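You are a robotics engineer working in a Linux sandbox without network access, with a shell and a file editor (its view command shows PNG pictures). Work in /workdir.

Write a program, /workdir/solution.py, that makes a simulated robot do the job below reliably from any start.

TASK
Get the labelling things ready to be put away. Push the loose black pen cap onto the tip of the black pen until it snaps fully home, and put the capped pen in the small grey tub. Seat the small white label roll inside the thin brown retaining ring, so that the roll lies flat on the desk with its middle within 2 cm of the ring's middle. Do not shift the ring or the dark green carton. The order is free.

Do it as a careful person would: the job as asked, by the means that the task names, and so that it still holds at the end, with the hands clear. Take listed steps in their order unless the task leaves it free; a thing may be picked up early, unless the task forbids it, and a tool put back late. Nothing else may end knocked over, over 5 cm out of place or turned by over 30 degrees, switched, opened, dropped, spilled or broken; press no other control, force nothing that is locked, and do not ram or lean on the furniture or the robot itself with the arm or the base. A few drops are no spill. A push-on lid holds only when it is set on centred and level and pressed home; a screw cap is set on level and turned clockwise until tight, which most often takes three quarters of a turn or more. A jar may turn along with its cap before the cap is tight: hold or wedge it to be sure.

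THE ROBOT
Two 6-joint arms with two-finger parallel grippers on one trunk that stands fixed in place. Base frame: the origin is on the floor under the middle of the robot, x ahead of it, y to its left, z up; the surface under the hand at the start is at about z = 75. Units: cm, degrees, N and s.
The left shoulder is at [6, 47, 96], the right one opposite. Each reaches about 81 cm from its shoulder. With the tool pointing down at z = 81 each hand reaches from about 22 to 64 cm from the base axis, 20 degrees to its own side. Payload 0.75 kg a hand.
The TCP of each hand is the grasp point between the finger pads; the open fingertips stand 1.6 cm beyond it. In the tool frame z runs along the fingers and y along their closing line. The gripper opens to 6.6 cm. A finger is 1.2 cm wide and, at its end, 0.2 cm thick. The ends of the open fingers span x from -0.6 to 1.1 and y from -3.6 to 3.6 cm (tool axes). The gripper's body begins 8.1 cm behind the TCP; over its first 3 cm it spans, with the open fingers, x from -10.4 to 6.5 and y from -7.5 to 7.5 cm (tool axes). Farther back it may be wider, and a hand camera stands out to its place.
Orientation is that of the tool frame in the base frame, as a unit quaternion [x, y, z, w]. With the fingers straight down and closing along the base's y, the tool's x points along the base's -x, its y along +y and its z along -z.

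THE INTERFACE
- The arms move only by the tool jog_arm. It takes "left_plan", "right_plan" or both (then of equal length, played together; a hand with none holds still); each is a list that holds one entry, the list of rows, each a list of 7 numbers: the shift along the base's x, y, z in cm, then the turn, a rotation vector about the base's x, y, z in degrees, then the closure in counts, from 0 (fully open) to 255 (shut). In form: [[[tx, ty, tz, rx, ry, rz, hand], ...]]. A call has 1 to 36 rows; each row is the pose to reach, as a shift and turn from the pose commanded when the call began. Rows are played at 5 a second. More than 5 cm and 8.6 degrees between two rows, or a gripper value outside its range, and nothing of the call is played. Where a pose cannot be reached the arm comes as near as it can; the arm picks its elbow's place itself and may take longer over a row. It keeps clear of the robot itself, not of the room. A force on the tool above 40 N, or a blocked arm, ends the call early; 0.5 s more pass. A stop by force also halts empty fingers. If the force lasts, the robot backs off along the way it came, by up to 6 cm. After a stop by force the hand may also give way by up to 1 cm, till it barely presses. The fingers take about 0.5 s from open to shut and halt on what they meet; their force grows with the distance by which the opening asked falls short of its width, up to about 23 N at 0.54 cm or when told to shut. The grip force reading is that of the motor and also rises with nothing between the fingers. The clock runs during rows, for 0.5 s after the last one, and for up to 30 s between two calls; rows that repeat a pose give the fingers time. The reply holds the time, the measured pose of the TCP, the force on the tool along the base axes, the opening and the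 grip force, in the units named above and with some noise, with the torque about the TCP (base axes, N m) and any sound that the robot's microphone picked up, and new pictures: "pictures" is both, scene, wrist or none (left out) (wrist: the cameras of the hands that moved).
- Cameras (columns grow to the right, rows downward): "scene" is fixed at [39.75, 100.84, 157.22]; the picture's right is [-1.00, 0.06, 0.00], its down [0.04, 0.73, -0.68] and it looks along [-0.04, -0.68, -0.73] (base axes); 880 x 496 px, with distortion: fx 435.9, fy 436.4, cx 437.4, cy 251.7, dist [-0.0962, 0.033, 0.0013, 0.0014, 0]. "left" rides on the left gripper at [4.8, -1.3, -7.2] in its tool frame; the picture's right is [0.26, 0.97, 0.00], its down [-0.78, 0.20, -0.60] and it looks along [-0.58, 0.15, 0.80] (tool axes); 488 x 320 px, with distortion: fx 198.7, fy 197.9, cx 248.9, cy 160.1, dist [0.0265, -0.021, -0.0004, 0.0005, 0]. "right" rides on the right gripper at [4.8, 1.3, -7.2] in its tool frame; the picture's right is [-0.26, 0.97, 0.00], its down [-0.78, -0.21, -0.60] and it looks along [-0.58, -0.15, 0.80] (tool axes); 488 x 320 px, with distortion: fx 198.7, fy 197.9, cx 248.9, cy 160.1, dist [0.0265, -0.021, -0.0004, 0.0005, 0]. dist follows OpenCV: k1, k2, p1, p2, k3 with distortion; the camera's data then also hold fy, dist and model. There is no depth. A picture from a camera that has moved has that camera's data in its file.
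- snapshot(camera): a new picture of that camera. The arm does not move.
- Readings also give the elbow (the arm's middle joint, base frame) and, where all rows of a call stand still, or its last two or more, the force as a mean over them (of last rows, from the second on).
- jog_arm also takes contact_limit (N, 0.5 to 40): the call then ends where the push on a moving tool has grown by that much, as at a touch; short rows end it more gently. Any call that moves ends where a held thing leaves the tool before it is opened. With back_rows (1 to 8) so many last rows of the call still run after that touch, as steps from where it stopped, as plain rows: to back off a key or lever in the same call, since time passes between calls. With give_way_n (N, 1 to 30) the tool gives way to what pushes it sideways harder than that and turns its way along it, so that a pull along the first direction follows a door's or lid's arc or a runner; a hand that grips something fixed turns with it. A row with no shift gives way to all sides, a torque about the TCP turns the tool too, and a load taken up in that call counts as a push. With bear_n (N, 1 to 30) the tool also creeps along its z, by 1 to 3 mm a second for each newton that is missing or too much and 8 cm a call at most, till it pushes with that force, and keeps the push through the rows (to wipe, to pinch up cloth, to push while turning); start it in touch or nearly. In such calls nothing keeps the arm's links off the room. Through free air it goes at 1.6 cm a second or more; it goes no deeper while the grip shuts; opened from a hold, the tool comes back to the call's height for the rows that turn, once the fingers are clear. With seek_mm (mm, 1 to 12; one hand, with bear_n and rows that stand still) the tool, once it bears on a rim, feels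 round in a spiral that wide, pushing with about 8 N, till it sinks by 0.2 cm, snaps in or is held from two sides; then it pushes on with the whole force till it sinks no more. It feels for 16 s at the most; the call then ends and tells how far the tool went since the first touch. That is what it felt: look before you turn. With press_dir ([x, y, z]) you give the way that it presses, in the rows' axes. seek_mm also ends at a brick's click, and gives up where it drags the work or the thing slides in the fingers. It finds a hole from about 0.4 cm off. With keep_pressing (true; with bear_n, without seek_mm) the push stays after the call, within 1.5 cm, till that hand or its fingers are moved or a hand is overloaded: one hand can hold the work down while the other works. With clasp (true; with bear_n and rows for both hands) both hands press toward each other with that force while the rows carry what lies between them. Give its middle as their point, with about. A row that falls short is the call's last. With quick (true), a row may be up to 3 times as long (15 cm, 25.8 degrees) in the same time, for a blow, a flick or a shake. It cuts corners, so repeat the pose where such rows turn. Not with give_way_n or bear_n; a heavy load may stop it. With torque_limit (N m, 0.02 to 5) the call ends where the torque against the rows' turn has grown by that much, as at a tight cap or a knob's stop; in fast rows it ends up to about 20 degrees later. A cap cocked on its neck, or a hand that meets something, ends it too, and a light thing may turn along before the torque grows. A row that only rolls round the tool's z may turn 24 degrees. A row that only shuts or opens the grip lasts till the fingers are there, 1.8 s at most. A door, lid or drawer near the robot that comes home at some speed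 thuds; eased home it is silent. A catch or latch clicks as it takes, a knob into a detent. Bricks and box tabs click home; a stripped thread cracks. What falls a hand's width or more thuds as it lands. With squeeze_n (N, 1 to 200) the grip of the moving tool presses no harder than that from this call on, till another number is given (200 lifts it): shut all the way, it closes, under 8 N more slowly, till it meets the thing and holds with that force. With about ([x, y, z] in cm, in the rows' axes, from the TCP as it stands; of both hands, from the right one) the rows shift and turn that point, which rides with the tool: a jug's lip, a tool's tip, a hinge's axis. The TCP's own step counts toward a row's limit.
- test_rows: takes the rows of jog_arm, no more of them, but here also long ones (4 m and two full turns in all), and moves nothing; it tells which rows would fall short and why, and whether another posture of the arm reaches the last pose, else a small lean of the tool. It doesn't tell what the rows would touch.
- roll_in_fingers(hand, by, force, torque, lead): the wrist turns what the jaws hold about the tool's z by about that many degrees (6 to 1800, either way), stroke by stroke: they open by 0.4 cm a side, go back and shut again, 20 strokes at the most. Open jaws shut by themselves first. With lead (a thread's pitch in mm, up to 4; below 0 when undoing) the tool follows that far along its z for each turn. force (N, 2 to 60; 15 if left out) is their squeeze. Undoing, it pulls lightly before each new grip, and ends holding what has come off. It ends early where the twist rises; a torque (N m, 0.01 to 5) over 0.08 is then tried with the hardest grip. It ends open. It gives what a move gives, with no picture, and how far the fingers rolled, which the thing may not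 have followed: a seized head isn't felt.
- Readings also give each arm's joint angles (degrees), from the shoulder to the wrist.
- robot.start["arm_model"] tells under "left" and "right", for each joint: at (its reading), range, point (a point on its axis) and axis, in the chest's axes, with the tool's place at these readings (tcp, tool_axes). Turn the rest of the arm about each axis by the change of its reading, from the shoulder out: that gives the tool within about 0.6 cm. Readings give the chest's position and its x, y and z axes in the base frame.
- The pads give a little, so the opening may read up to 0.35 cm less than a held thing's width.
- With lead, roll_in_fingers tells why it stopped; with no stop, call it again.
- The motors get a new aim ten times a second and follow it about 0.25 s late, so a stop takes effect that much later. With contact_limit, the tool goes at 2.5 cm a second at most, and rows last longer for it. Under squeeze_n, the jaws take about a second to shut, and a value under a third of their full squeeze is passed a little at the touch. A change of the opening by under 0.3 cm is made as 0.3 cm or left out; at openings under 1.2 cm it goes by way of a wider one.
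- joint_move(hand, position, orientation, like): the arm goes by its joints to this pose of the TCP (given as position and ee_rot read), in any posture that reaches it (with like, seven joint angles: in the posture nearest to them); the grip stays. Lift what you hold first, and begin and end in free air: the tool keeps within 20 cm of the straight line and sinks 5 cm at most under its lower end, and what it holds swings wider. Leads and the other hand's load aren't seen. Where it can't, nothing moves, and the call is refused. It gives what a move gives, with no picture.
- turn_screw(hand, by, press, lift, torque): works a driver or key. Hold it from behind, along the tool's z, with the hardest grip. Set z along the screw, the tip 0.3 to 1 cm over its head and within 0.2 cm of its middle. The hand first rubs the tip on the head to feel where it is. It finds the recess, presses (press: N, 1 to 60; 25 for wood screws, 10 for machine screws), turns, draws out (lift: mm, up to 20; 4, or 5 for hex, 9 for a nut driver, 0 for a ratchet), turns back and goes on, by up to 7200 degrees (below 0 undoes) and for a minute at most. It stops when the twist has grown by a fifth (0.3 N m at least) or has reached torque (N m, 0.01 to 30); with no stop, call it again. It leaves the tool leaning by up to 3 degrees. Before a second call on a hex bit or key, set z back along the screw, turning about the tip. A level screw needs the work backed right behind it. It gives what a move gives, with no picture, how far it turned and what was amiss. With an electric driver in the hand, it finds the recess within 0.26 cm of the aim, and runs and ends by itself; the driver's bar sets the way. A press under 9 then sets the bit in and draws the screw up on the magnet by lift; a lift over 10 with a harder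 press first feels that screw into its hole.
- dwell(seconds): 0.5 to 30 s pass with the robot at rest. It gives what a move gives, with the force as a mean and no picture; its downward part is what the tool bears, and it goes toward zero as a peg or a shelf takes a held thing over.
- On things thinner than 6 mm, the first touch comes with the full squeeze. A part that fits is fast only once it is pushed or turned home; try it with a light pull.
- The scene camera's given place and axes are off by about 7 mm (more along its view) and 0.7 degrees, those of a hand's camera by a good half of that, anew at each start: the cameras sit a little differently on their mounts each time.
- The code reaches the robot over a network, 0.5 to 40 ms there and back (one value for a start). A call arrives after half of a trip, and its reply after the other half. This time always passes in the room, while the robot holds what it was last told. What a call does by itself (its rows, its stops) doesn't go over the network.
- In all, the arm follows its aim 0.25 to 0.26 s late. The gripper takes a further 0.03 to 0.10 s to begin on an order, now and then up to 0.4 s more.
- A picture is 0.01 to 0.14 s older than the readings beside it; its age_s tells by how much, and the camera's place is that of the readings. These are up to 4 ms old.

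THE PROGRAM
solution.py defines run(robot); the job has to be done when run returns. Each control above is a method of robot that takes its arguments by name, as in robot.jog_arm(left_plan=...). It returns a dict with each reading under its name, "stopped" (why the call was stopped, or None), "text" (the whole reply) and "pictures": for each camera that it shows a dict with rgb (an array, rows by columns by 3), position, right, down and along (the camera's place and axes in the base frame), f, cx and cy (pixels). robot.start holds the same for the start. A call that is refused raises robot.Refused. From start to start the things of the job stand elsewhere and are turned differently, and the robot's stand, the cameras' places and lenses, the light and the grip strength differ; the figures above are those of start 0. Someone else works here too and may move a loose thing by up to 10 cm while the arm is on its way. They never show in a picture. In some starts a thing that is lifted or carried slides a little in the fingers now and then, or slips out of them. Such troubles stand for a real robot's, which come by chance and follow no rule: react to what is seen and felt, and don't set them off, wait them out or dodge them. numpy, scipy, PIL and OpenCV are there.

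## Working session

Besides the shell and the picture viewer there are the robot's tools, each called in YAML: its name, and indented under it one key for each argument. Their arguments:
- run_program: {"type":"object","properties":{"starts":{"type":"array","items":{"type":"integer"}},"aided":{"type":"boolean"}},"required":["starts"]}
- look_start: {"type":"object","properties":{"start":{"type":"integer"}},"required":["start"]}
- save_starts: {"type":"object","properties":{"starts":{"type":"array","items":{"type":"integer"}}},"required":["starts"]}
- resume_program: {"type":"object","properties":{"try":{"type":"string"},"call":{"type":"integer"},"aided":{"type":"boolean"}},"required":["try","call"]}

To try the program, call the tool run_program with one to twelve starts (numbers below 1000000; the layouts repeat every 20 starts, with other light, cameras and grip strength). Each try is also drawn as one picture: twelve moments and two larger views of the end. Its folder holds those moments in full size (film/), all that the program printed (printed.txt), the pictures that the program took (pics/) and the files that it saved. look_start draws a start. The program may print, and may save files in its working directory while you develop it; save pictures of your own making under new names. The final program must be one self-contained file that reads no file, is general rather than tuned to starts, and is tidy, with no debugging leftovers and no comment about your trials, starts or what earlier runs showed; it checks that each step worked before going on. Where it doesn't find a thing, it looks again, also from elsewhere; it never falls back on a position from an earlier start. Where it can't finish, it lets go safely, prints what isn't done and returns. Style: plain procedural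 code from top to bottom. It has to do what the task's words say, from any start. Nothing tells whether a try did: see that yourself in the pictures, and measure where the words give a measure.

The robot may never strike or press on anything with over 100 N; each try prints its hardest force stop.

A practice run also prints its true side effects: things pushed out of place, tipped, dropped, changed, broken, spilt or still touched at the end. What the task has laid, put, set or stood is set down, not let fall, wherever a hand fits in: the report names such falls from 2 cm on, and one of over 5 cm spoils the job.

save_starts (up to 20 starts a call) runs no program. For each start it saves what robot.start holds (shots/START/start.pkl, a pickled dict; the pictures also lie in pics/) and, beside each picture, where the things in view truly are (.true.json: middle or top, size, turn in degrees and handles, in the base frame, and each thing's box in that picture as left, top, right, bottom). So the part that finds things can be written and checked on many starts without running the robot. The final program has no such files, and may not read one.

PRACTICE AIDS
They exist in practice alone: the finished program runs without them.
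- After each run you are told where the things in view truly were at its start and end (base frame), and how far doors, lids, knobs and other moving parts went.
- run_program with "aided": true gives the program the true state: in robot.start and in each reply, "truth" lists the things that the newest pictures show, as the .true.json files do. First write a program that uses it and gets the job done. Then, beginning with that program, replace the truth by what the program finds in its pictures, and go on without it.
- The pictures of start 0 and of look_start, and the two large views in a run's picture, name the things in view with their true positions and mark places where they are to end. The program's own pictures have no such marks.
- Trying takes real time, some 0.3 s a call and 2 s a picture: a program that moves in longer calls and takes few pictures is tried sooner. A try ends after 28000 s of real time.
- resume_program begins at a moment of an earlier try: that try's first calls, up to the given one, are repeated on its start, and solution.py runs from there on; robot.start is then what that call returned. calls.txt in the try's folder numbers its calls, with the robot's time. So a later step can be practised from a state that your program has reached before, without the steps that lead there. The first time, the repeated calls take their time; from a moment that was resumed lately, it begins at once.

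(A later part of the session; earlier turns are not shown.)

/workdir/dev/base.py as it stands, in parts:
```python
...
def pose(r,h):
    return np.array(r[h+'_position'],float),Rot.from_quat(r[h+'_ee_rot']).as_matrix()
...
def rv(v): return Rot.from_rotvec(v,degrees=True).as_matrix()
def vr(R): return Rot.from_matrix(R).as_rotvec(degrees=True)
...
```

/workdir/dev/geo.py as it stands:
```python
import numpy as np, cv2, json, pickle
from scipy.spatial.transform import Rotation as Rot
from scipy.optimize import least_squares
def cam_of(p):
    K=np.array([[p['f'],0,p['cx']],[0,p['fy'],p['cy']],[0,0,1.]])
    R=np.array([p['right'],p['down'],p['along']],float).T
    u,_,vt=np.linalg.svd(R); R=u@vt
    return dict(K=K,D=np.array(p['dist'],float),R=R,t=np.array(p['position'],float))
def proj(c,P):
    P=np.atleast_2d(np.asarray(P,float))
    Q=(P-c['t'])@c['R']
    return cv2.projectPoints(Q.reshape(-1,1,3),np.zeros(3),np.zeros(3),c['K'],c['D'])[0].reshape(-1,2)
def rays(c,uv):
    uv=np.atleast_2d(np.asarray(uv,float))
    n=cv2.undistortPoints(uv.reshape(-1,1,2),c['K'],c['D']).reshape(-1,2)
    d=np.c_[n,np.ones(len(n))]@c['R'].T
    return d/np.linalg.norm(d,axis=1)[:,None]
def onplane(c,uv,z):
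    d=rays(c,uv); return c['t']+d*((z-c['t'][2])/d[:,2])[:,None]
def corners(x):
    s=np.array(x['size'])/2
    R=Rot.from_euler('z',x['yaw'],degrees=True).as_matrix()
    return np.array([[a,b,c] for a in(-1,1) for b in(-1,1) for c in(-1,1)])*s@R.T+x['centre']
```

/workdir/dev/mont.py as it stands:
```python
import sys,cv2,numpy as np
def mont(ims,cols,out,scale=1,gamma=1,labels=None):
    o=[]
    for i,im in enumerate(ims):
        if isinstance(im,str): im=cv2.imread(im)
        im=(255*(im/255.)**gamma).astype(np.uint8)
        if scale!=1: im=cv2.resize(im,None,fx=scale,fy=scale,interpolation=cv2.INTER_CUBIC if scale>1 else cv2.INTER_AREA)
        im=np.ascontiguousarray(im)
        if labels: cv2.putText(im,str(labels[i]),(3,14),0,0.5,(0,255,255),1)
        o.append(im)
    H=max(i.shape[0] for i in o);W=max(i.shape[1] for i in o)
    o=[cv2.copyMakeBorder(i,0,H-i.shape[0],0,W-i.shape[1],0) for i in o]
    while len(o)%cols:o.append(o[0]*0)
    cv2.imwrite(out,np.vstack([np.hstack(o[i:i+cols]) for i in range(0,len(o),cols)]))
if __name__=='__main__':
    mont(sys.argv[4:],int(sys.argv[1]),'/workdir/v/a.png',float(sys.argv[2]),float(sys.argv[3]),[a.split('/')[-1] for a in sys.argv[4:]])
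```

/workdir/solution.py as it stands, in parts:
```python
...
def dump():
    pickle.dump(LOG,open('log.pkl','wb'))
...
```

```bash
cd /workdir/dev; cat > an2.py <<'EOF'
from geo import *
from base import rv,vr,fk,pose
import sys
np.set_printoptions(precision=2,suppress=True,linewidth=200)
V,X=pickle.load(open(sys.argv[1]+'/ba.pkl','rb'))
M=pickle.load(open(sys.argv[1]+'/log.pkl','rb'))[0][1]['arm_model']
V=[v for v in V if v['h']!='scene' and v['n']>35 and v['tag'] in ('s','start','w','x')]
def chain(m,q):
    R=np.eye(3); t=np.zeros(3); out=[]
    for i in (0,1,3,4,5,6):
        a=np.array(m['axis'][i],float); a/=np.linalg.norm(a); p=np.array(m['point'][i])
        out.append((R@a,R@p+t+[0,0,96]))
        Q=rv(a*(q[i]-m['at'][i])); t=R@(p-Q@p)+t; R=R@Q
    return out
for v in V:
    q=np.array(v['r'][v['h']+'_joint angles']); ch=chain(M[v['h']],q); v['ch']=ch; v['q']=np.delete(q,2)
    p,R=pose(v['r'],v['h']); v['Rt']=R; v['p']=p
    pts=[(ch[2][1]+ch[1][1])/2,(ch[2][1]+ch[4][1])/2,(ch[4][1]+p)/2]
    v['g']=np.array([sum(np.cross(x-o,[0,0,-1])@a for x in pts[[0,0,1,2,2,2][j]:]) for j,(a,o) in enumerate(ch)])/30
def pred(v,x,mode):
    t=v['c']['t'].copy(); R=v['c']['R'].copy()
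    t=t+v['Rt']@x[:3]; R=v['Rt']@rv(x[3:6])@v['Rt'].T@R
    d=x[6:12].copy()
    if 'g' in mode: d+=x[12:18]*v['g']
    if 's' in mode: d+=x[18:24]*np.radians(v['q']-[40,20,70,0,85,20])
    for (a,o),e in list(zip(v['ch'],d))[::-1]:
        Q=rv(a*e); t=Q@(t-o)+o; R=Q@R
    if 't' in mode:
        Q=v['Rt']@rv(x[24:27])@v['Rt'].T; t=Q@(t-v['p'])+v['p']; R=Q@R
    if 'b' in mode:
        Q=rv(x[27:30]); o=v['ch'][1][1]; t=Q@(t-o)+o+x[30:33]; R=Q@R
    if 'p' in mode: t=t+v['Rt']@x[33:36]
    return t,R
sig=np.r_[[.3]*3,[.25]*3,[3]*6,[1]*6,[2]*6,[3]*3,[1]*3,[1]*3,[2]*3]
for mode in ('','g','s','t','b','p','bp','gtb','gstbp'):
    def res(x,raw=False):
        o=[]
        G=rv(x[:3]); c0=np.array([55,0,80])
        for v in V:
            k=7+36*(v['h']=='left'); t,R=pred(v,x[k:k+36],mode)
            o.append(np.r_[(G@(v['t']-c0))*(1+x[6]/100)+c0+x[3:6]-t,vr(G@v['R']@R.T)])
        o=np.array(o)
        if raw: return o
        return np.r_[(o/[.1,.1,.1,.15,.15,.15]).ravel(),x[7:]/np.r_[sig,sig],x[:7]*0.3]
    o=least_squares(res,np.zeros(79),max_nfev=5)
    print(mode,'rms',np.sqrt((res(o.x,True)**2).mean(0)),'cost',round(o.cost),'gauge',o.x[:7])
    if mode in('','g','bp','gstbp'):
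        for k in (7,43): print('    ',o.x[k:k+36].round(1).tolist())
EOF
python3 an2.py ../runs/003_start8; python3 ba.py ../runs/003_start5 | head -1;python3 an2.py ../runs/003_start5
```

```text
 rms [0.05 0.05 0.07 0.08 0.08 0.06] cost 37 gauge [-0.93 -2.73  1.44  1.03 -1.14  1.76 -1.95]
     [-0.4, -0.1, -0.3, 0.1, -0.4, -0.0, -1.0, -0.7, -0.0, 0.7, -0.1, -3.1, -0.0, -0.0, 0.0, 0.0, -0.0, -0.0, 0.0, -0.0, 0.0, 0.0, -0.0, -0.0, 0.0, -0.0, 0.0, 0.0, 0.0, -0.0, -0.0, -0.0, 0.0, 0.0, -0.0, -0.0]
     [0.4, -0.5, -0.1, -0.1, -0.2, 0.0, 2.6, 0.4, -1.0, -5.2, -2.7, 2.2, 0.0, 0.0, 0.0, 0.0, 0.0, 0.0, 0.0, 0.0, 0.0, 0.0, 0.0, 0.0, 0.0, 0.0, 0.0, 0.0, 0.0, 0.0, 0.0, 0.0, 0.0, 0.0, 0.0, 0.0]
g rms [0.05 0.05 0.06 0.07 0.08 0.06] cost 37 gauge [-0.93 -2.74  1.44  1.03 -1.15  1.79 -1.95]
     [-0.4, -0.1, -0.3, 0.1, -0.4, -0.0, -1.0, -0.8, -0.1, 0.7, -0.1, -3.1, -0.0, 0.0, 0.0, -0.3, 0.2, 0.0, -0.0, -0.0, -0.0, 0.0, -0.0, -0.0, 0.0, -0.0, -0.0, 0.0, 0.0, -0.0, 0.0, -0.0, -0.0, -0.0, -0.0, -0.0]
     [0.4, -0.5, -0.1, -0.1, -0.2, 0.0, 2.6, 0.4, -0.6, -5.2, -2.7, 2.2, -0.0, 0.0, -0.3, -0.3, 0.2, -0.0, 0.0, 0.0, 0.0, 0.0, 0.0, 0.0, 0.0, 0.0, 0.0, 0.0, 0.0, 0.0, 0.0, 0.0, 0.0, 0.0, 0.0, 0.0]
s rms [0.05 0.05 0.06 0.07 0.08 0.07] cost 36 gauge [-0.92 -2.74  1.45  1.05 -1.09  1.81 -2.07]
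t rms [0.04 0.05 0.06 0.07 0.07 0.07] cost 33 gauge [-0.93 -2.8   1.43  1.07 -1.16  1.82 -1.92]
b rms [0.04 0.05 0.04 0.07 0.06 0.06] cost 29 gauge [-0.7  -2.56  1.69  0.96 -0.84  1.56 -2.  ]
p rms [0.05 0.05 0.07 0.08 0.08 0.06] cost 33 gauge [-0.94 -2.72  1.47  1.01 -1.11  1.82 -1.97]
bp rms [0.04 0.05 0.04 0.07 0.06 0.06] cost 25 gauge [-0.7  -2.54  1.72  0.94 -0.82  1.6  -2.01]
     [-0.0, -0.0, -0.0, 0.2, -0.5, -0.0, -0.7, -1.2, -0.2, 0.5, -0.0, -3.1, 0.0, -0.0, 0.0, 0.0, 0.0, -0.0, -0.0, 0.0, -0.0, 0.0, 0.0, -0.0, 0.0, -0.0, 0.0, -0.0, 0.8, -0.1, 0.0, 0.1, -0.1, -0.4, -0.1, -0.3]
     [0.0, -0.1, 0.0, -0.1, -0.1, -0.0, 2.0, 0.7, -0.8, -5.1, -2.7, 2.1, 0.0, -0.0, 0.0, -0.0, -0.0, 0.0, 0.0, -0.0, -0.0, 0.0, -0.0, -0.0, 0.0, -0.0, -0.0, 0.0, -0.4, -0.2, -0.1, -0.0, -0.0, 0.4, -0.4, -0.1]
gtb rms [0.04 0.05 0.04 0.06 0.05 0.06] cost 25 gauge [-0.67 -2.65  1.71  0.99 -0.8   1.63 -1.99]
gstbp rms [0.04 0.04 0.04 0.06 0.05 0.06] cost 20 gauge [-0.69 -2.6   1.76  0.93 -0.74  1.74 -2.23]
     [-0.0, -0.0, -0.0, 0.0, -0.0, -0.0, -0.5, -0.9, -0.3, 0.5, 0.0, -1.7, 0.0, -0.1, -0.0, -0.0, -0.1, 0.0, -0.2, -0.1, -0.2, 0.3, -0.2, -0.1, 0.1, -0.6, -1.4, -0.1, 0.9, -0.1, 0.1, 0.1, -0.1, -0.5, -0.1, -0.4]
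     [0.0, -0.1, 0.0, -0.0, -0.0, -0.0, 2.0, 0.5, -0.5, -5.0, -2.7, 0.9, -0.0, 0.0, -0.2, -0.0, 0.3, -0.0, -0.1, -0.0, -0.1, -0.0, -0.0, -0.0, -0.1, -0.1, -1.2, 0.0, -0.5, -0.2, -0.2, -0.1, -0.0, 0.4, -0.4, -0.1]
tracks 798 med err 0.2523711654684978
 rms [0.07 0.1  0.06 0.08 0.07 0.08] cost 51 gauge [ 0.33  0.02 -0.13 -0.59  0.59  0.11 -0.46]
     [0.3, 0.1, 0.1, -0.4, -0.1, 0.0, 0.2, 0.3, -0.4, 0.5, -0.0, 2.8, -0.0, -0.0, 0.0, 0.0, 0.0, 0.0, -0.0, -0.0, 0.0, -0.0, 0.0, -0.0, -0.0, 0.0, -0.0, 0.0, -0.0, -0.0, 0.0, 0.0, 0.0, -0.0, 0.0, 0.0]
     [0.5, -0.3, 0.0, -0.1, -0.4, 0.0, -0.2, -0.1, 0.4, -0.3, 1.0, -1.3, 0.0, 0.0, 0.0, 0.0, 0.0, 0.0, 0.0, 0.0, 0.0, 0.0, 0.0, 0.0, 0.0, 0.0, 0.0, 0.0, 0.0, 0.0, 0.0, 0.0, 0.0, 0.0, 0.0, 0.0]
g rms [0.07 0.1  0.06 0.08 0.06 0.08] cost 50 gauge [ 0.33  0.03 -0.13 -0.58  0.57  0.11 -0.46]
     [0.3, 0.1, 0.1, -0.4, -0.1, 0.0, 0.1, 0.2, 0.2, 0.6, -0.1, 2.8, 0.0, 0.0, -0.4, -0.2, -0.6, -0.0, 0.0, 0.0, -0.0, -0.0, 0.0, 0.0, -0.0, -0.0, 0.0, 0.0, 0.0, 0.0, 0.0, -0.0, -0.0, -0.0, -0.0, -0.0]
     [0.5, -0.3, 0.0, -0.1, -0.4, 0.0, -0.2, 0.0, -0.2, -0.3, 1.0, -1.3, -0.0, -0.0, 0.3, -0.1, -0.4, -0.0, 0.0, 0.0, 0.0, 0.0, 0.0, 0.0, 0.0, 0.0, 0.0, 0.0, 0.0, 0.0, 0.0, 0.0, 0.0, 0.0, 0.0, 0.0]
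s rms [0.05 0.09 0.06 0.08 0.06 0.1 ] cost 45 gauge [ 0.31  0.04 -0.25 -0.59  0.36  0.1  -0.44]
t rms [0.07 0.1  0.06 0.08 0.06 0.08] cost 48 gauge [ 0.32 -0.01 -0.12 -0.59  0.59  0.13 -0.47]
b rms [0.04 0.08 0.06 0.08 0.06 0.06] cost 37 gauge [ 0.31  0.05  0.01 -0.56  0.66  0.05 -0.41]
p rms [0.07 0.1  0.06 0.08 0.07 0.08] cost 49 gauge [ 0.33  0.03 -0.12 -0.6   0.59  0.08 -0.43]
bp rms [0.04 0.07 0.06 0.08 0.06 0.06] cost 34 gauge [ 0.33  0.04 -0.   -0.57  0.65  0.01 -0.34]
     [0.0, -0.0, 0.0, -0.3, -0.1, 0.0, 0.3, 1.2, -0.3, 0.3, -0.5, 2.8, -0.0, -0.0, -0.0, -0.0, 0.0, 0.0, 0.0, -0.0, 0.0, 0.0, -0.0, 0.0, 0.0, 0.0, 0.0, 0.6, -0.2, 0.0, -0.1, -0.1, 0.7, 0.3, 0.1, 0.4]
     [0.0, -0.0, 0.0, -0.0, -0.4, 0.0, -0.2, -0.8, 0.3, -0.1, 1.4, -1.2, -0.0, 0.0, -0.0, 0.0, 0.0, -0.0, 0.0, -0.0, -0.0, -0.0, -0.0, 0.0, 0.0, -0.0, 0.0, 0.4, 0.1, 0.0, 0.1, 0.0, -0.7, 0.4, -0.3, -0.3]
gtb rms [0.04 0.08 0.06 0.08 0.06 0.06] cost 33 gauge [ 0.31 -0.02  0.05 -0.54  0.71  0.11 -0.43]
gstbp rms [0.03 0.07 0.05 0.07 0.06 0.07] cost 28 gauge [ 0.36 -0.02  0.01 -0.54  0.65  0.08 -0.3 ]
     [0.0, -0.0, 0.0, -0.0, -0.0, 0.0, 0.4, 1.0, -0.3, 0.3, -0.5, 1.6, 0.0, 0.0, 0.0, 0.0, -0.0, -0.0, 0.3, 0.1, 0.3, -0.1, 0.3, 0.1, -0.3, -0.1, 1.2, 0.5, -0.2, -0.1, -0.0, -0.1, 0.6, 0.3, 0.1, 0.4]
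     [0.0, -0.0, 0.0, -0.0, -0.0, 0.0, -0.1, -1.0, -0.0, -0.1, 1.5, -0.8, -0.0, 0.1, 0.1, -0.0, -0.4, -0.0, -0.1, -0.3, -0.1, 0.2, 0.0, -0.2, -0.0, -0.5, 0.5, 0.5, 0.1, 0.1, 0.1, 0.0, -0.7, 0.4, -0.3, -0.4]
```

```bash
cd /workdir
cat > dev/kin.py <<'EOF'
import numpy as np, cv2, pickle
from scipy.spatial.transform import Rotation
HANDS=('left','right')
def turn(v): return cv2.Rodrigues(np.radians(np.asarray(v,float)))[0]
def turn_of(R): return Rotation.from_matrix(R).as_rotvec(degrees=True)
def unit(v): v=np.asarray(v,float); return v/np.linalg.norm(v,axis=-1,keepdims=True)
J=[0,1,3,4,5,6]
def arm_of(start,h):
    m=start['arm_model'][h]; c=np.array([0,0,96.])
    u,_,vt=np.linalg.svd(np.array(m['tool_axes']).T)
    return dict(at=np.array(m['at'])[J],axis=unit(np.array(m['axis'])[J]),point=np.array(m['point'])[J]+c,tcp=m['tcp']+c,axes=u@vt,range=np.array(m['range'])[J])
def chain(a,q):
    R,t=np.eye(3),np.zeros(3); ax=[];pt=[]
    for w,p,d in zip(a['axis'],a['point'],q-a['at']):
        ax.append(R@w); pt.append(R@p+t); Q=turn(w*d); t=t+R@(p-Q@p); R=R@Q
    return R@a['tcp']+t,R@a['axes'],np.array(ax),np.array(pt)
def solve(a,p,R,q):
    q=np.array(q,float)
    for _ in range(40):
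        t,Q,ax,pt=chain(a,q)
        e=np.r_[p-t,np.radians(turn_of(R@Q.T))*20]
        if np.abs(e).max()<1e-4: break
        Jm=np.c_[np.cross(ax,t-pt),ax*20].T
        d=np.degrees(np.linalg.solve(Jm.T@Jm+0.05*np.eye(6),Jm.T@e)); q+=d*min(1,10/np.abs(d).max())
    return q
DOWN=np.diag([-1.,1,-1])
def lean(heading,tilt,flip=False,roll=0):
    return turn([0,0,heading])@turn([roll,0,0])@turn([0,-tilt,0])@DOWN@turn([0,0,180*flip])
EOF
cd dev; python3 - <<'EOF'
from kin import *
np.set_printoptions(precision=1,suppress=True,linewidth=200)
st=pickle.load(open('../shots/8/start.pkl','rb'))
def seq(h,poses):
    a=arm_of(st,h); q=a['at'].copy()
    for name,p,R in poses:
        p0,R0=chain(a,q)[:2]; w=turn_of(R@R0.T); m=[]
        for k in np.linspace(0,1,20):
            q=solve(a,p0+(p-p0)*k,turn(w*k)@R0,q); m.append(q)
        t=chain(a,q); print(h,name,q,'err',np.linalg.norm(t[0]-p).round(2),'reach',np.linalg.norm(t[3][4]-t[3][1]).round(1),'min|j6|',np.abs(np.array(m)[:,4]).min().round(0),'elbow',t[3][2],'wrist',t[3][4])
seq('left',[('mid',[35,20,100],lean(-90,0)),('flip',[40,15,100],lean(-170,0)),('pen',[53,4.2,86],lean(0,40,True)),('pen far',[58,-0.8,86],lean(0,40,True)),('pen far roll',[58,-0.8,86],lean(0,40,True,-15)),('pen far roll',[58,-0.8,86],lean(0,45,True,-25)),('join',[42,-3,92],lean(-90,40,True)),('join2',[42,-3,92],lean(-60,40,True)),('vert',[42,-3,92],lean(-90,0,True)),('tub',[46,9,77],lean(-90,0,True))])
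seq('right',[('mid',[35,-20,100],lean(60,0)),('mid',[35,-20,100],lean(-60,0)),('cap',[47.7,-4,86],lean(90,55,True)),('cap far',[52.7,1,86],lean(90,55,True)),('join',[42,-12,92],lean(90,55,True,0)),('join',[42,-12,92],lean(90,55,True,45)),('join',[42,-12,92],lean(90,55,True,90)),('join',[42,-12,92],lean(90,55,True,0)),('join',[42,-12,92],lean(90,55,True,-45)),('join',[42,-12,92],lean(90,55,True,-90))])
print(lean(90,55,True,90).round(2),lean(0,40,True,-15).round(2))
EOF
```

```text
left mid [ 43.    7.9  91.5  -0.   80.6 -47.1] err 0.0 reach 46.3 min|j6| 81.0 elbow [ 13.3  40.2 124.9] wrist [ 35.  20. 120.]
left flip [  43.3   21.9   71.2   -0.    86.9 -126.8] err 0.0 reach 52.5 min|j6| 81.0 elbow [ 18.2  35.5 121.6] wrist [ 40.  15. 120.]
left pen [  51.4   48.7   60.8  -40.5   50.7 -107.8] err 0.0 reach 55.0 min|j6| 51.0 elbow [ 22.5  26.3 111.3] wrist [ 40.2   4.2 101.3]
left pen far [  50.7   71.7   15.7  -31.7   67.8 -124.2] err 1.4 reach 60.5 min|j6| 51.0 elbow [25.2 23.5 99.8] wrist [ 44.2   0.4 101.2]
left pen far roll [  48.2   61.    37.7  -28.4   47.  -113.2] err 0.0 reach 59.0 min|j6| 47.0 elbow [ 25.4  25.3 105.3] wrist [ 45.2   3.2 100.8]
left pen far roll [ 47.8  55.   53.6 -40.   30.3 -94.1] err 0.0 reach 56.5 min|j6| 30.0 elbow [ 24.8  26.3 108.3] wrist [43.9  5.2 98.8]
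left join [  45.9   37.7   69.3   36.9   48.2 -243.2] err 0.0 reach 53.0 min|j6| 14.0 elbow [ 22.   30.4 116.1] wrist [ 42.    9.8 107.3]
left join2 [  52.7   32.    79.5    9.7   29.  -194.1] err 0.0 reach 50.1 min|j6| 29.0 elbow [ 18.7  30.3 118.3] wrist [ 35.6   8.1 107.3]
left vert [  54.2   67.4    4.8    0.1  107.3 -215.7] err 3.01 reach 60.5 min|j6| 29.0 elbow [ 23.5  22.7 102. ] wrist [ 40.2  -0.5 111.2]
left tub [  43.5  101.9  -37.5    0.   115.6 -226.5] err 0.0 reach 55.2 min|j6| 107.0 elbow [26.4 27.6 84. ] wrist [46.  9. 97.]
right mid [ 43.    7.9  91.5  -0.   80.6 -17.1] err 0.0 reach 46.3 min|j6| 81.0 elbow [ 13.3 -40.2 124.9] wrist [ 35. -20. 120.]
right mid [ 42.9   7.9  91.5   0.1  80.6 102.9] err 0.0 reach 46.3 min|j6| 81.0 elbow [ 13.3 -40.2 124.9] wrist [ 35. -20. 120.]
right cap [32.6 42.3 81.7 71.7 46.7 73.9] err 0.0 reach 49.5 min|j6| 47.0 elbow [ 26.7 -33.8 114.2] wrist [ 47.7 -20.4  97.5]
right cap far [34.1 56.2 54.  60.8 51.  91.4] err 0.0 reach 56.4 min|j6| 47.0 elbow [ 29.4 -31.2 107.8] wrist [ 52.7 -15.4  97.5]
right join [ 27.4  21.8 105.5  72.7  49.7  67.8] err 0.0 reach 41.2 min|j6| 48.0 elbow [ 20.8 -39.3 121.6] wrist [ 42.  -28.4 103.5]
right join [ 22.9  36.8  86.3  68.   79.9 108.8] err 0.0 reach 48.0 min|j6| 50.0 elbow [ 26.9 -38.1 116.5] wrist [ 50.1 -28.4 100.1]
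right join [ 21.4  51.2  76.1  81.7 100.7 141.9] err 0.0 reach 51.1 min|j6| 80.0 elbow [ 31.2 -37.1 110.2] wrist [ 53.4 -28.4  92. ]
right join [ 27.4  21.8 105.5  72.7  49.7  67.8] err 0.0 reach 41.2 min|j6| 50.0 elbow [ 20.8 -39.3 121.6] wrist [ 42.  -28.4 103.5]
right join [ 33.7  16.5 123.4 127.1  34.9 -16.6] err 0.0 reach 33.8 min|j6| 34.0 elbow [ 17.8 -39.1 123.1] wrist [ 33.9 -28.4 100.1]
right join [ 37.2  27.9 129.5 160.8  68.6 -82.8] err 0.0 reach 31.1 min|j6| 35.0 elbow [ 21.4 -35.3 119.7] wrist [ 30.5 -28.4  92. ]
[[ 0.8  0.  -0.6]
 [ 0.6  0.   0.8]
 [ 0.  -1.  -0. ]] [[ 0.8  0.   0.6]
 [ 0.2 -1.  -0.2]
 [ 0.6  0.3 -0.7]]
```

```bash
cd /workdir; cat dev/kin.py > solution.py; cat >> solution.py <<'EOF'
OUT=[]
def run(robot):
    A={h:arm_of(robot.start,h) for h in HANDS}
    def q_of(r,h):
        return solve(A[h],np.array(r[h+'_position']),Rotation.from_quat(r[h+'_ee_rot']).as_matrix(),np.array(r[h+'_joint angles'])[J])
    aim={h:q_of(robot.start,h) for h in HANDS}
    def play(tag,paths,**kw):
        plans={}
        for h,qs in paths.items():
            p0,R0=chain(A[h],aim[h])[:2]
            plans[h+'_plan']=[[[*map(float,chain(A[h],q)[0]-p0),*map(float,turn_of(chain(A[h],q)[1]@R0.T)),0] for q in qs]]
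            aim[h]=np.array(qs[-1])
        r=robot.jog_arm(**plans,**kw)
        OUT.append((tag,{h:(aim[h].copy(),q_of(r,h),r[h+'_wrist_force']) for h in HANDS},r))
        return r
    def jm(h,q):
        p,R=chain(A[h],np.array(q))[:2]
        r=robot.joint_move(hand=h,position=[float(x) for x in p],orientation=[float(x) for x in Rotation.from_matrix(R).as_quat()],like=[float(x) for x in np.insert(q,2,0)])
        aim[h]=np.array(q,float); print(r['time'],r['stopped'],(q_of(r,h)-q).round(2))
    try:
        jm('left',[43,20,75,0,80,100])
        jm('left',solve(A['left'],np.array([42,0,94.]),lean(-90,40,True),[45.9,37.7,69.3,36.9,48.2,117]))
        jm('right',[35,5,110,90,50,0])
        jm('right',solve(A['right'],np.array([42,-12,94.]),lean(90,55,True,-90),[37.2,27.9,129.5,160.8,68.6,-82.8]))
        play('pic',{h:[aim[h]] for h in HANDS},pictures='both')
        for j in range(6):
            e=np.eye(6)[j]
            for d,n in [(3,8),(0.1,1),(0.1,1),(0.1,1),(0.2,1),(0.2,1),(0.5,2),(-0.3,1),(-0.3,1),(-0.3,1),(-0.3,1),(-0.5,1),(-0.5,1),(-0.5,1),(-3,8),(-0.1,1),(-0.1,1),(-0.1,1),(-0.2,1),(2,4)]:
                play(j,{h:[aim[h]+e*d*(i+1)/n for i in range(n)] for h in HANDS})
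    finally:
        pickle.dump(OUT,open('log.pkl','wb'))
EOF
```

```text
(no output)
```

run_program:
  starts: [8]

```text
start 8: the program ran to its end; ended at 119 s after 125 calls; force stops 0; side effects: none; picture: runs/004_start8/film.png
truly, at the start (base frame, cm): gel pen middle [52.0, 4.2, 85.8], turned -90.0 degrees; desk waste tub middle [45.8, 17.4, 78.0], turned -38.0 degrees; small label roll middle [40.4, -13.5, 76.8], turned -50.0 degrees; bare desk strip top [42.7, 13.0, 75.0], turned -90.0 degrees; pen cap middle [47.7, -3.5, 85.7], turned 0.0 degrees; sealed cragfil carton middle [48.0, 0.0, 80.1], turned -90.0 degrees; brown rubber band middle [36.2, -25.7, 75.1], turned -89.0 degrees; bare phone screen middle [66.2, 13.5, 75.4], turned -93.0 degrees; silicone work mat middle [67.5, 13.0, 75.1], turned -89.0 degrees; lot h pouch middle [67.1, 3.2, 75.6]; protective film middle [66.9, 22.5, 75.6], its own corners [[58.4, 25.4, 75.6], [58.9, 18.5, 75.6], [74.6, 19.6, 75.6], [74.1, 26.5, 75.6]], 100% lying open; filmed phone screen middle [66.5, 22.5, 75.4], turned -86.0 degrees
truly, at the end (base frame, cm): gel pen middle [52.0, 4.2, 85.8], turned -90.0 degrees; desk waste tub middle [45.8, 17.4, 78.0], turned -38.0 degrees; small label roll middle [40.4, -13.5, 76.8], turned -50.0 degrees; bare desk strip top [42.7, 13.0, 75.0], turned -90.0 degrees; pen cap middle [47.7, -3.5, 85.7], turned 0.0 degrees; sealed cragfil carton middle [48.0, 0.0, 80.1], turned -90.0 degrees; brown rubber band middle [36.2, -25.7, 75.1], turned -89.0 degrees; tester switch middle [64.4, -24.6, 78.9], turned to -12.0 degrees (shut -12.0, open 12.0); lot h pouch middle [67.1, 3.2, 75.6]; bare phone screen middle [66.2, 13.5, 75.4], turned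 -93.0 degrees; contact bar middle [74.2, -6.8, 85.2], turned to 110.0 degrees (shut 0.0, open 110.0); test key middle [69.8, -24.6, 78.8], slid to -0.0 (shut 0.0, open 0.2); screen tester middle [71.0, -19.0, 77.4], turned -90.0 degrees; silicone work mat middle [67.5, 13.0, 75.1], turned -89.0 degrees; sponge middle [62.0, -40.0, 76.6]; protective film middle [66.9, 22.5, 75.6], its own corners [[58.4, 25.4, 75.6], [58.9, 18.5, 75.6], [74.6, 19.6, 75.6], [74.1, 26.5, 75.6]], 100% lying open
truly, parts that move: contact bar turns from 0 (shut) to 110 (open) degrees: 110 at the start, 110 to 110 on the way, 110 at the end; y-series carton tuck flap turns from 4 (shut) to 90 (open) degrees: 18 at the start, 18 to 18 on the way, 18 at the end; tester switch turns from -12 (shut) to 12 (open) degrees: -12 at the start, -12 to -12 on the way, -12 at the end; test key slides from 0 (shut) to 2 (open) mm: -0 at the start, -0 to -0 on the way, -0 at the end
1.4 None [ 0.08  0.27  0.66 -0.05  0.39 -0.44]
2.9 None [-0.12  0.46  0.08 -0.76  0.88  0.09]
5.3 None [ 0.17  2.07 -0.2  -0.54  0.21  0.33]
7.5 None [-0.16  0.18 -0.22 -0.37 -0.43  0.2 ]
```

```bash
cd /workdir/dev; python3 - <<'EOF'
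from kin import *
from mont import mont
np.set_printoptions(precision=2,suppress=True,linewidth=220)
O=pickle.load(open('../runs/004_start8/log.pkl','rb'))
for h in HANDS:
  for j in range(6):
    S=[o[1][h] for o in O if o[0]==j]
    a=np.array([s[0][j] for s in S]);q=np.array([s[1][j] for s in S])
    if j==0 and h=='left': print('step  ',np.diff(a,prepend=a[0]-3))
    print(h[0],j,'lag',q-a)
    oth=np.delete(np.array([s[1] for s in S]),j,1); print('      others range',np.ptp(oth,axis=0))
r=O[0][2]
mont([r['pictures'][k]['rgb'][...,::-1] for k in ('left','right','scene')][:2]+[r['pictures']['scene']['rgb'][40:360,150:638,::-1]],3,'../v/a.png',1.3,0.7)
EOF
```

```text
step   [ 3.   0.1  0.1  0.1  0.2  0.2  0.5 -0.3 -0.3 -0.3 -0.3 -0.5 -0.5 -0.5 -3.  -0.1 -0.1 -0.1 -0.2  2. ]
l 0 lag [-0.07 -0.03 -0.01 -0.   -0.17 -0.18 -0.16  0.06  0.1   0.12  0.11  0.13  0.19  0.13  0.14 -0.02  0.15  0.24  0.15 -0.18]
      others range [0.45 0.52 0.46 0.41 0.81]
l 1 lag [0.17 0.09 0.09 0.32 0.19 0.34 0.4  0.75 1.11 1.39 1.68 2.06 2.64 2.83 2.88 2.9  2.85 2.86 2.98 0.85]
      others range [0.09 0.35 0.39 0.55 0.77]
l 2 lag [-0.19 -0.26  0.06  0.02 -0.17 -0.12 -0.16  0.14  0.42  0.08  0.44  0.43  0.58  0.77  0.63  0.58  0.42  0.48  0.71  0.19]
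      others range [0.13 0.23 0.68 0.57 0.74]
l 3 lag [-0.15 -0.25 -0.44 -0.46 -0.66 -0.8  -0.41 -0.34 -0.02 -0.13 -0.37  0.11 -0.14  0.35 -0.36 -0.25 -0.16 -0.06  0.15 -0.27]
      others range [0.1  0.15 0.32 0.38 0.73]
l 4 lag [-0.32 -0.2  -0.24  0.15 -0.01 -0.22 -0.45  0.22  0.53  0.5   0.42  0.59  0.45  0.82  0.41  0.51  0.45  0.54  0.75 -0.66]
      others range [0.16 0.18 0.37 0.72 0.68]
l 5 lag [-0.02 -0.12 -0.22 -0.53  0.06  0.12 -0.11  0.19  0.48  0.49  0.77  0.31  0.58  0.91  0.87  0.6   0.73  0.86  0.71  0.09]
      others range [0.07 0.16 0.28 0.53 0.34]
r 0 lag [-0.13 -0.07  0.03 -0.11 -0.13 -0.06 -0.03 -0.07 -0.08  0.08  0.03 -0.    0.    0.02  0.26  0.23  0.17  0.18  0.26 -0.04]
      others range [0.39 0.18 0.81 0.5  0.56]
r 1 lag [0.17 0.3  0.32 0.34 0.25 0.42 0.37 0.7  1.   1.28 1.56 2.02 2.28 2.26 2.06 1.97 2.06 1.96 1.95 0.05]
      others range [0.24 0.2  0.86 0.42 0.48]
r 2 lag [-0.36 -0.21 -0.23 -0.21 -0.25 -0.21 -0.09  0.27  0.56  0.79  0.46  0.56  0.72  0.61  0.66  0.52  0.47  0.5   0.53 -0.18]
      others range [0.26 0.23 0.83 0.82 0.64]
r 3 lag [-0.01 -0.14 -0.2  -0.3   0.02 -0.05  0.12  0.41  0.4   0.14 -0.07  0.26  0.44  0.44  0.43  0.37  0.47  0.31  0.17 -0.02]
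      others range [0.23 0.21 0.13 0.69 0.53]
r 4 lag [-0.37 -0.44 -0.08 -0.17 -0.36 -0.54 -0.52 -0.22  0.14  0.02  0.2   0.28  0.41  0.35  0.08  0.18  0.29 -0.11 -0.05 -0.82]
      others range [0.19 0.09 0.09 0.75 0.34]
r 5 lag [-0.21 -0.31 -0.41 -0.52 -0.35 -0.54 -0.21  0.23  0.47  0.27  0.43  0.42  0.24  0.37  0.47  0.58  0.68  0.27  0.47 -0.14]
      others range [0.15 0.11 0.11 0.72 0.29]
```

View /workdir/v/a.png

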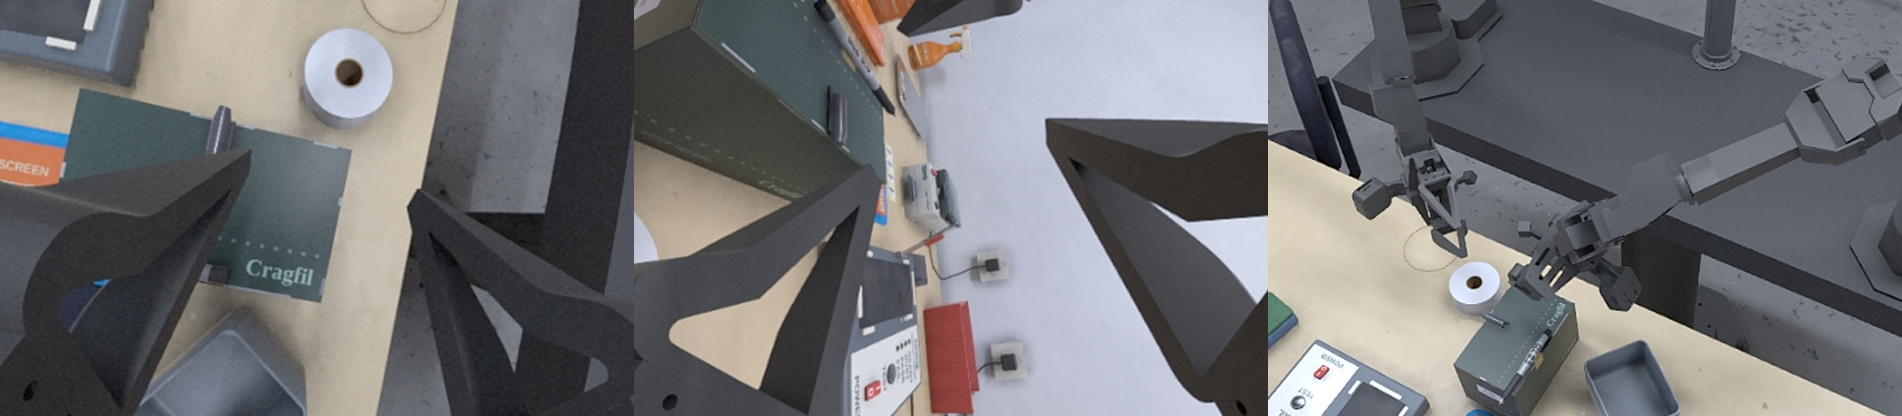

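```bash
cd /workdir/dev; python3 - <<'EOF'
from kin import *
np.set_printoptions(precision=2,suppress=True,linewidth=220)
O=pickle.load(open('../runs/004_start8/log.pkl','rb'))
for h in HANDS:
    S=[o for o in O if o[0]==5]
    P=np.array([o[2][h+'_position'] for o in S]); print((P-P.mean(0)).T)
    print(np.array([o[1][h][1]-o[1][h][0] for o in S]).T)
    print(np.array([np.array(o[2][h+'_joint angles'])[J]-o[1][h][1] for o in S]).std(0))
EOF
```

```text
[[-0.02 -0.02 -0.02 -0.04 -0.06 -0.01 -0.02 -0.03 -0.03  0.01  0.01 -0.04 -0.01 -0.01  0.06  0.04  0.04  0.04  0.01  0.02]
 [-0.02 -0.02 -0.02 -0.05 -0.01 -0.   -0.02 -0.02 -0.02  0.01  0.02 -0.05  0.03  0.03  0.03  0.04  0.03  0.02  0.03 -0.  ]
 [ 0.04  0.04  0.04  0.07  0.03  0.02  0.03  0.03  0.02 -0.05 -0.05  0.01 -0.04 -0.04 -0.03 -0.03 -0.02 -0.01 -0.01  0.02]]
[[ 0.11  0.11  0.11  0.08  0.12  0.08  0.09  0.1   0.1   0.09  0.08  0.08  0.12  0.1   0.1   0.06  0.07  0.07  0.08  0.05]
 [ 1.19  1.19  1.19  1.15  1.09  1.19  1.16  1.14  1.15  1.25  1.24  1.24  1.15  1.18  1.16  1.23  1.24  1.25  1.18  1.23]
 [ 0.09  0.09  0.09  0.22  0.33  0.15  0.21  0.24  0.25  0.14  0.16  0.14  0.29  0.24  0.26  0.11  0.08  0.04  0.18  0.08]
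 [-0.4  -0.4  -0.4  -0.01 -0.21 -0.31 -0.23 -0.22 -0.22 -0.45 -0.44 -0.05 -0.48 -0.46 -0.53 -0.51 -0.53 -0.54 -0.45 -0.28]
 [ 0.19  0.19  0.19  0.08  0.02  0.16  0.06  0.05  0.04  0.12  0.11  0.17 -0.01  0.07 -0.13  0.17  0.18  0.2   0.12  0.2 ]
 [-0.02 -0.12 -0.22 -0.53  0.06  0.12 -0.11  0.19  0.48  0.49  0.77  0.31  0.58  0.91  0.87  0.6   0.73  0.86  0.71  0.09]]
[0.02 0.04 0.07 0.07 0.08 0.06]
[[ 0.07  0.07  0.06  0.06  0.05  0.04  0.04  0.05 -0.08 -0.07 -0.07 -0.06 -0.06 -0.06 -0.03 -0.02 -0.02 -0.02 -0.02 -0.01]
 [-0.04 -0.04 -0.04 -0.04 -0.05 -0.05 -0.05 -0.06  0.04  0.04  0.04  0.05  0.04  0.04  0.02  0.02  0.02  0.02  0.02  0.01]
 [-0.01 -0.01 -0.01 -0.02  0.06  0.05  0.05 -0.02  0.01  0.01  0.02  0.02  0.02  0.02 -0.05 -0.04 -0.04 -0.04 -0.04  0.  ]]
[[ 0.07  0.07  0.08  0.08  0.1   0.15  0.1   0.07  0.1   0.09  0.14  0.15  0.14  0.09  0.03  0.02  0.02  0.02  0.02  0.  ]
 [ 0.8   0.8   0.79  0.81  0.73  0.72  0.79  0.79  0.79  0.79  0.78  0.79  0.81  0.79  0.82  0.8   0.8   0.8   0.8   0.82]
 [ 0.17  0.17  0.19  0.19  0.23  0.27  0.24  0.24  0.23  0.21  0.23  0.2   0.22  0.2   0.17  0.16  0.16  0.16  0.16  0.16]
 [ 0.26  0.26  0.27  0.27  0.33  0.47  0.35  0.27 -0.15 -0.16 -0.01 -0.01  0.   -0.14 -0.23 -0.24 -0.24 -0.24 -0.24 -0.22]
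 [-0.29 -0.29 -0.28 -0.27 -0.18 -0.2  -0.05 -0.25 -0.11 -0.13 -0.12 -0.15 -0.08 -0.13 -0.3  -0.33 -0.33 -0.34 -0.34 -0.17]
 [-0.21 -0.31 -0.41 -0.52 -0.35 -0.54 -0.21  0.23  0.47  0.27  0.43  0.42  0.24  0.37  0.47  0.58  0.68  0.27  0.47 -0.14]]
[0.04 0.02 0.03 0.08 0.05 0.06]
```

```bash
cd /workdir; python3 - <<'EOF'
s=open('solution.py').read()
i=s.index("    try:")
s=s[:i].replace("aim[h]=np.array(q,float); print(r['time'],r['stopped'],(q_of(r,h)-q).round(2))","aim[h]=np.array(q,float)")+'''    rng=np.random.default_rng(0)
    try:
        jm('left',[0,0,90,0,90,0]); jm('right',[0,0,90,0,90,0])
        for h,sg in (('left',1),('right',-1)):
            k=0
            while k<16:
                p=np.array([rng.uniform(25,55),sg*rng.uniform(-5,35),rng.uniform(98,108)])
                R=lean(-sg*rng.uniform(-20,100),rng.uniform(0,60))
                q=solve(A[h],p,R,[40,20,80,0,60,0]); t=chain(A[h],q)
                if np.linalg.norm(t[0]-p)>0.01 or q[2]<35 or abs(q[4])<20 or np.abs(q).max()>150: continue
                k+=1
                jm(h,q)
                for d in (-2,4,-4):
                    play(d,{h:[aim[h]+d*(i+1)/8 for i in range(8)]})
                    OUT[-1]=(d,h,OUT[-1][1][h],chain(A[h],aim[h]))
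            jm(h,[0,0,90,0,90,0])
    finally:
        pickle.dump(OUT,open('log.pkl','wb'))
'''
open('solution.py','w').write(s)
EOF
```

```text
(no output)
```

run_program:
  starts: [11,17]
  aided: true

```text
start 11: the program ran to its end; ended at 269 s after 132 calls; force stops 0; side effects: none; picture: runs/005_start11/film.png
truly, at the start (base frame, cm): gel pen middle [57.0, 4.2, 85.8], turned -90.0 degrees; desk waste tub middle [46.2, 17.3, 78.0], turned -40.0 degrees; small label roll middle [56.0, -11.4, 76.8], turned -13.0 degrees; bare desk strip top [47.7, 13.0, 75.0], turned -90.0 degrees; pen cap middle [52.7, -3.5, 85.7], turned 0.0 degrees; sealed cragfil carton middle [53.0, 0.0, 80.1], turned -90.0 degrees; brown rubber band middle [50.5, -31.9, 75.1], turned -89.0 degrees
truly, at the end (base frame, cm): gel pen middle [57.0, 4.2, 85.8], turned -90.0 degrees; desk waste tub middle [46.2, 17.3, 78.0], turned -40.0 degrees; small label roll middle [56.0, -11.4, 76.8], turned -13.0 degrees; bare desk strip top [47.7, 13.0, 75.0], turned -90.0 degrees; near dust flap of the y-series carton middle [61.7, 52.5, 86.7], turned to 142.0 degrees (shut 0.0, open 150.0); y-series carton tuck flap middle [72.8, 46.1, 95.7], turned to 18.0 degrees (shut 4.0, open 90.0); brown rubber band middle [50.5, -31.9, 75.1], turned -89.0 degrees; y-series carton lid middle [72.8, 46.0, 90.4], turned to 100.0 degrees (shut 0.0, open 175.0); sponge middle [67.0, -40.0, 76.6]; microfibre cloth middle [64.4, -56.3, 75.1], its own corners [[57.5, -49.8, 75.1], [58.1, -62.6, 75.2], [70.9, -62.5, 75.1], [70.3, -49.7, 75.3]], 100% lying open; tuck-top y-series carton middle [73.0, 52.0, 80.1], turned -92.0 degrees; lot k pouch middle [72.1, 37.4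, 77.2]; lot k pouch middle [71.9, 37.4, 76.3]; lot k pouch middle [71.7, 37.4, 75.4]; tester switch middle [69.4, -24.6, 78.9], turned to -12.0 degrees (shut -12.0, open 12.0); ink pad middle [67.0, 67.0, 75.6], turned -90.0 degrees
truly, parts that move: near dust flap of the y-series carton turns from 0 (shut) to 150 (open) degrees: 142 at the start, 142 to 142 on the way, 142 at the end; y-series carton tuck flap turns from 4 (shut) to 90 (open) degrees: 18 at the start, 18 to 18 on the way, 18 at the end; y-series carton lid turns from 0 (shut) to 175 (open) degrees: 100 at the start, 100 to 100 on the way, 100 at the end; tester switch turns from -12 (shut) to 12 (open) degrees: -12 at the start, -12 to -12 on the way, -12 at the end; contact bar turns from 0 (shut) to 110 (open) degrees: 110 at the start, 110 to 110 on the way, 110 at the end; far dust flap of the y-series carton turns from 0 (shut) to 150 (open) degrees: 142 at the start, 142 to 142 on the way, 142 at the end; test key slides from 0 (shut) to 2 (open) mm: -0 at the start, -0 to -0 on the way, -0 at the end

start 17: the program ran to its end; ended at 269 s after 132 calls; force stops 0; side effects: none; picture: runs/005_start17/film.png
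truly, at the start (base frame, cm): gel pen middle [57.0, 4.2, 85.8], turned -90.0 degrees; desk waste tub middle [45.8, 34.6, 78.0], turned 10.0 degrees; small label roll middle [53.6, -17.4, 76.8], turned -3.0 degrees; bare desk strip top [47.7, 13.0, 75.0], turned -90.0 degrees; pen cap middle [52.7, -3.5, 85.7], turned 0.0 degrees; brown rubber band middle [39.4, -29.1, 75.1], turned -89.0 degrees; sealed cragfil carton middle [53.0, 0.0, 80.1], turned -90.0 degrees; tester switch middle [69.4, -24.6, 78.9], turned to -12.0 degrees (shut -12.0, open 12.0)
truly, at the end (base frame, cm): gel pen middle [57.0, 4.2, 85.8], turned -90.0 degrees; desk waste tub middle [45.8, 34.6, 78.0], turned 10.0 degrees; small label roll middle [53.6, -17.4, 76.8], turned -3.0 degrees; bare desk strip top [47.7, 13.0, 75.0], turned -90.0 degrees; near dust flap of the y-series carton middle [61.7, 52.5, 86.7], turned to 142.0 degrees (shut 0.0, open 150.0); y-series carton tuck flap middle [72.8, 46.1, 95.7], turned to 18.0 degrees (shut 4.0, open 90.0); y-series carton lid middle [72.8, 46.0, 90.4], turned to 100.0 degrees (shut 0.0, open 175.0); brown rubber band middle [39.4, -29.1, 75.1], turned -89.0 degrees; sponge middle [67.0, -40.0, 76.6]; microfibre cloth middle [64.4, -56.3, 75.1], its own corners [[57.5, -49.8, 75.1], [58.1, -62.6, 75.2], [70.9, -62.5, 75.1], [70.3, -49.7, 75.3]], 100% lying open; tuck-top y-series carton middle [73.0, 52.0, 80.1], turned -92.0 degrees; lot k pouch middle [72.1, 37.4, 77.2]; lot k pouch middle [71.9, 37.4, 76.3]; lot k pouch middle [71.7, 37.4, 75.4]; tester switch middle [69.4, -24.6, 78.9], turned to -12.0 degrees (shut -12.0, open 12.0); ink pad middle [67.0, 67.0, 75.6], turned -90.0 degrees
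truly, parts that move: tester switch turns from -12 (shut) to 12 (open) degrees: -12 at the start, -12 to -12 on the way, -12 at the end; near dust flap of the y-series carton turns from 0 (shut) to 150 (open) degrees: 142 at the start, 142 to 142 on the way, 142 at the end; y-series carton tuck flap turns from 4 (shut) to 90 (open) degrees: 18 at the start, 18 to 18 on the way, 18 at the end; y-series carton lid turns from 0 (shut) to 175 (open) degrees: 100 at the start, 100 to 100 on the way, 100 at the end; contact bar turns from 0 (shut) to 110 (open) degrees: 110 at the start, 110 to 110 on the way, 110 at the end; far dust flap of the y-series carton turns from 0 (shut) to 150 (open) degrees: 142 at the start, 142 to 142 on the way, 142 at the end; test key slides from 0 (shut) to 2 (open) mm: -0 at the start, -0 to -0 on the way, -0 at the end
```

```bash
cd /workdir/dev; python3 - <<'EOF'
from kin import *
np.set_printoptions(precision=3,suppress=True,linewidth=220)
def load(t):
    p,R,ax,pt=t
    m=np.array([(pt[1]+pt[2])/2,(pt[2]+pt[4])/2,(pt[4]+p)/2])
    return np.array([np.cross(m[k:]-o,[0,0,-1]).sum(0)@a for k,a,o in zip([0,0,1,2,2,2],ax,pt)])/100
for s in (11,17):
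  O=pickle.load(open(f'../runs/005_start{s}/log.pkl','rb'))
  for h in HANDS:
    P=[o for o in O if o[0]==4 and o[1]==h]; M=[o for o in O if o[0]==-4 and o[1]==h]
    lp=np.array([o[2][1]-o[2][0] for o in P]); lm=np.array([o[2][1]-o[2][0] for o in M]); g=np.array([load(o[3]) for o in P])
    mid=(lp+lm)/2; d=(lm-lp)/2
    for j in range(6):
        X=np.c_[np.ones(len(g)),g[:,j]]; X2=np.abs(X)
        a=np.linalg.lstsq(X,mid[:,j],rcond=1e-4)[0]; b=np.linalg.lstsq(X2,d[:,j],rcond=1e-4)[0]
        print(s,h[0],j,'g',g[:,j].min().round(2),g[:,j].max().round(2),'mid',a,(mid[:,j]-X@a).std().round(2),'play',b,(d[:,j]-X2@b).std().round(2))
EOF
```

```text
11 l 0 g 0.0 0.0 mid [0.031 0.   ] 0.1 play [0.152 0.   ] 0.07
11 l 1 g 0.3 1.12 mid [0.009 1.532] 0.1 play [0.74  0.441] 0.13
11 l 2 g 0.39 0.49 mid [-0.273  1.396] 0.17 play [-0.109  1.112] 0.15
11 l 3 g -0.08 0.07 mid [-0.05   4.713] 0.1 play [0.172 1.768] 0.12
11 l 4 g -0.04 0.05 mid [0.028 1.99 ] 0.15 play [ 0.305 -1.464] 0.12
11 l 5 g -0.0 0.0 mid [ 0.046 -0.   ] 0.13 play [0.178 0.   ] 0.14
11 r 0 g 0.0 0.0 mid [0.014 0.   ] 0.09 play [0.126 0.   ] 0.06
11 r 1 g 0.23 1.14 mid [0.212 1.341] 0.12 play [0.517 0.848] 0.07
11 r 2 g 0.42 0.51 mid [-1.786  4.642] 0.16 play [ 1.128 -1.66 ] 0.12
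11 r 3 g -0.07 0.06 mid [-0.069  4.094] 0.14 play [ 0.241 -1.414] 0.08
11 r 4 g -0.01 0.06 mid [ 0.119 -2.152] 0.13 play [ 0.314 -1.154] 0.11
11 r 5 g -0.0 0.0 mid [0.014 0.   ] 0.18 play [0.157 0.   ] 0.1
17 l 0 g 0.0 0.0 mid [0.003 0.   ] 0.09 play [0.2 0. ] 0.09
17 l 1 g 0.3 1.12 mid [0.251 1.244] 0.08 play [0.321 0.921] 0.07
17 l 2 g 0.39 0.49 mid [0.141 0.555] 0.11 play [ 1.776 -3.091] 0.16
17 l 3 g -0.08 0.07 mid [0.003 5.286] 0.15 play [0.037 1.647] 0.22
17 l 4 g -0.04 0.05 mid [0.048 3.014] 0.13 play [0.215 3.423] 0.11
17 l 5 g -0.0 0.0 mid [ 0.039 -0.   ] 0.17 play [0.226 0.   ] 0.29
17 r 0 g 0.0 0.0 mid [0.024 0.   ] 0.06 play [0.18 0.  ] 0.07
17 r 1 g 0.23 1.14 mid [0.16  1.388] 0.08 play [0.623 0.655] 0.13
17 r 2 g 0.42 0.51 mid [-0.051  0.987] 0.12 play [-0.482  2.058] 0.17
17 r 3 g -0.07 0.06 mid [-0.043  4.57 ] 0.11 play [ 0.234 -1.721] 0.12
17 r 4 g -0.01 0.06 mid [0.027 3.013] 0.11 play [ 0.309 -4.832] 0.1
17 r 5 g 0.0 0.0 mid [0.022 0.   ] 0.14 play [0.142 0.   ] 0.15
```

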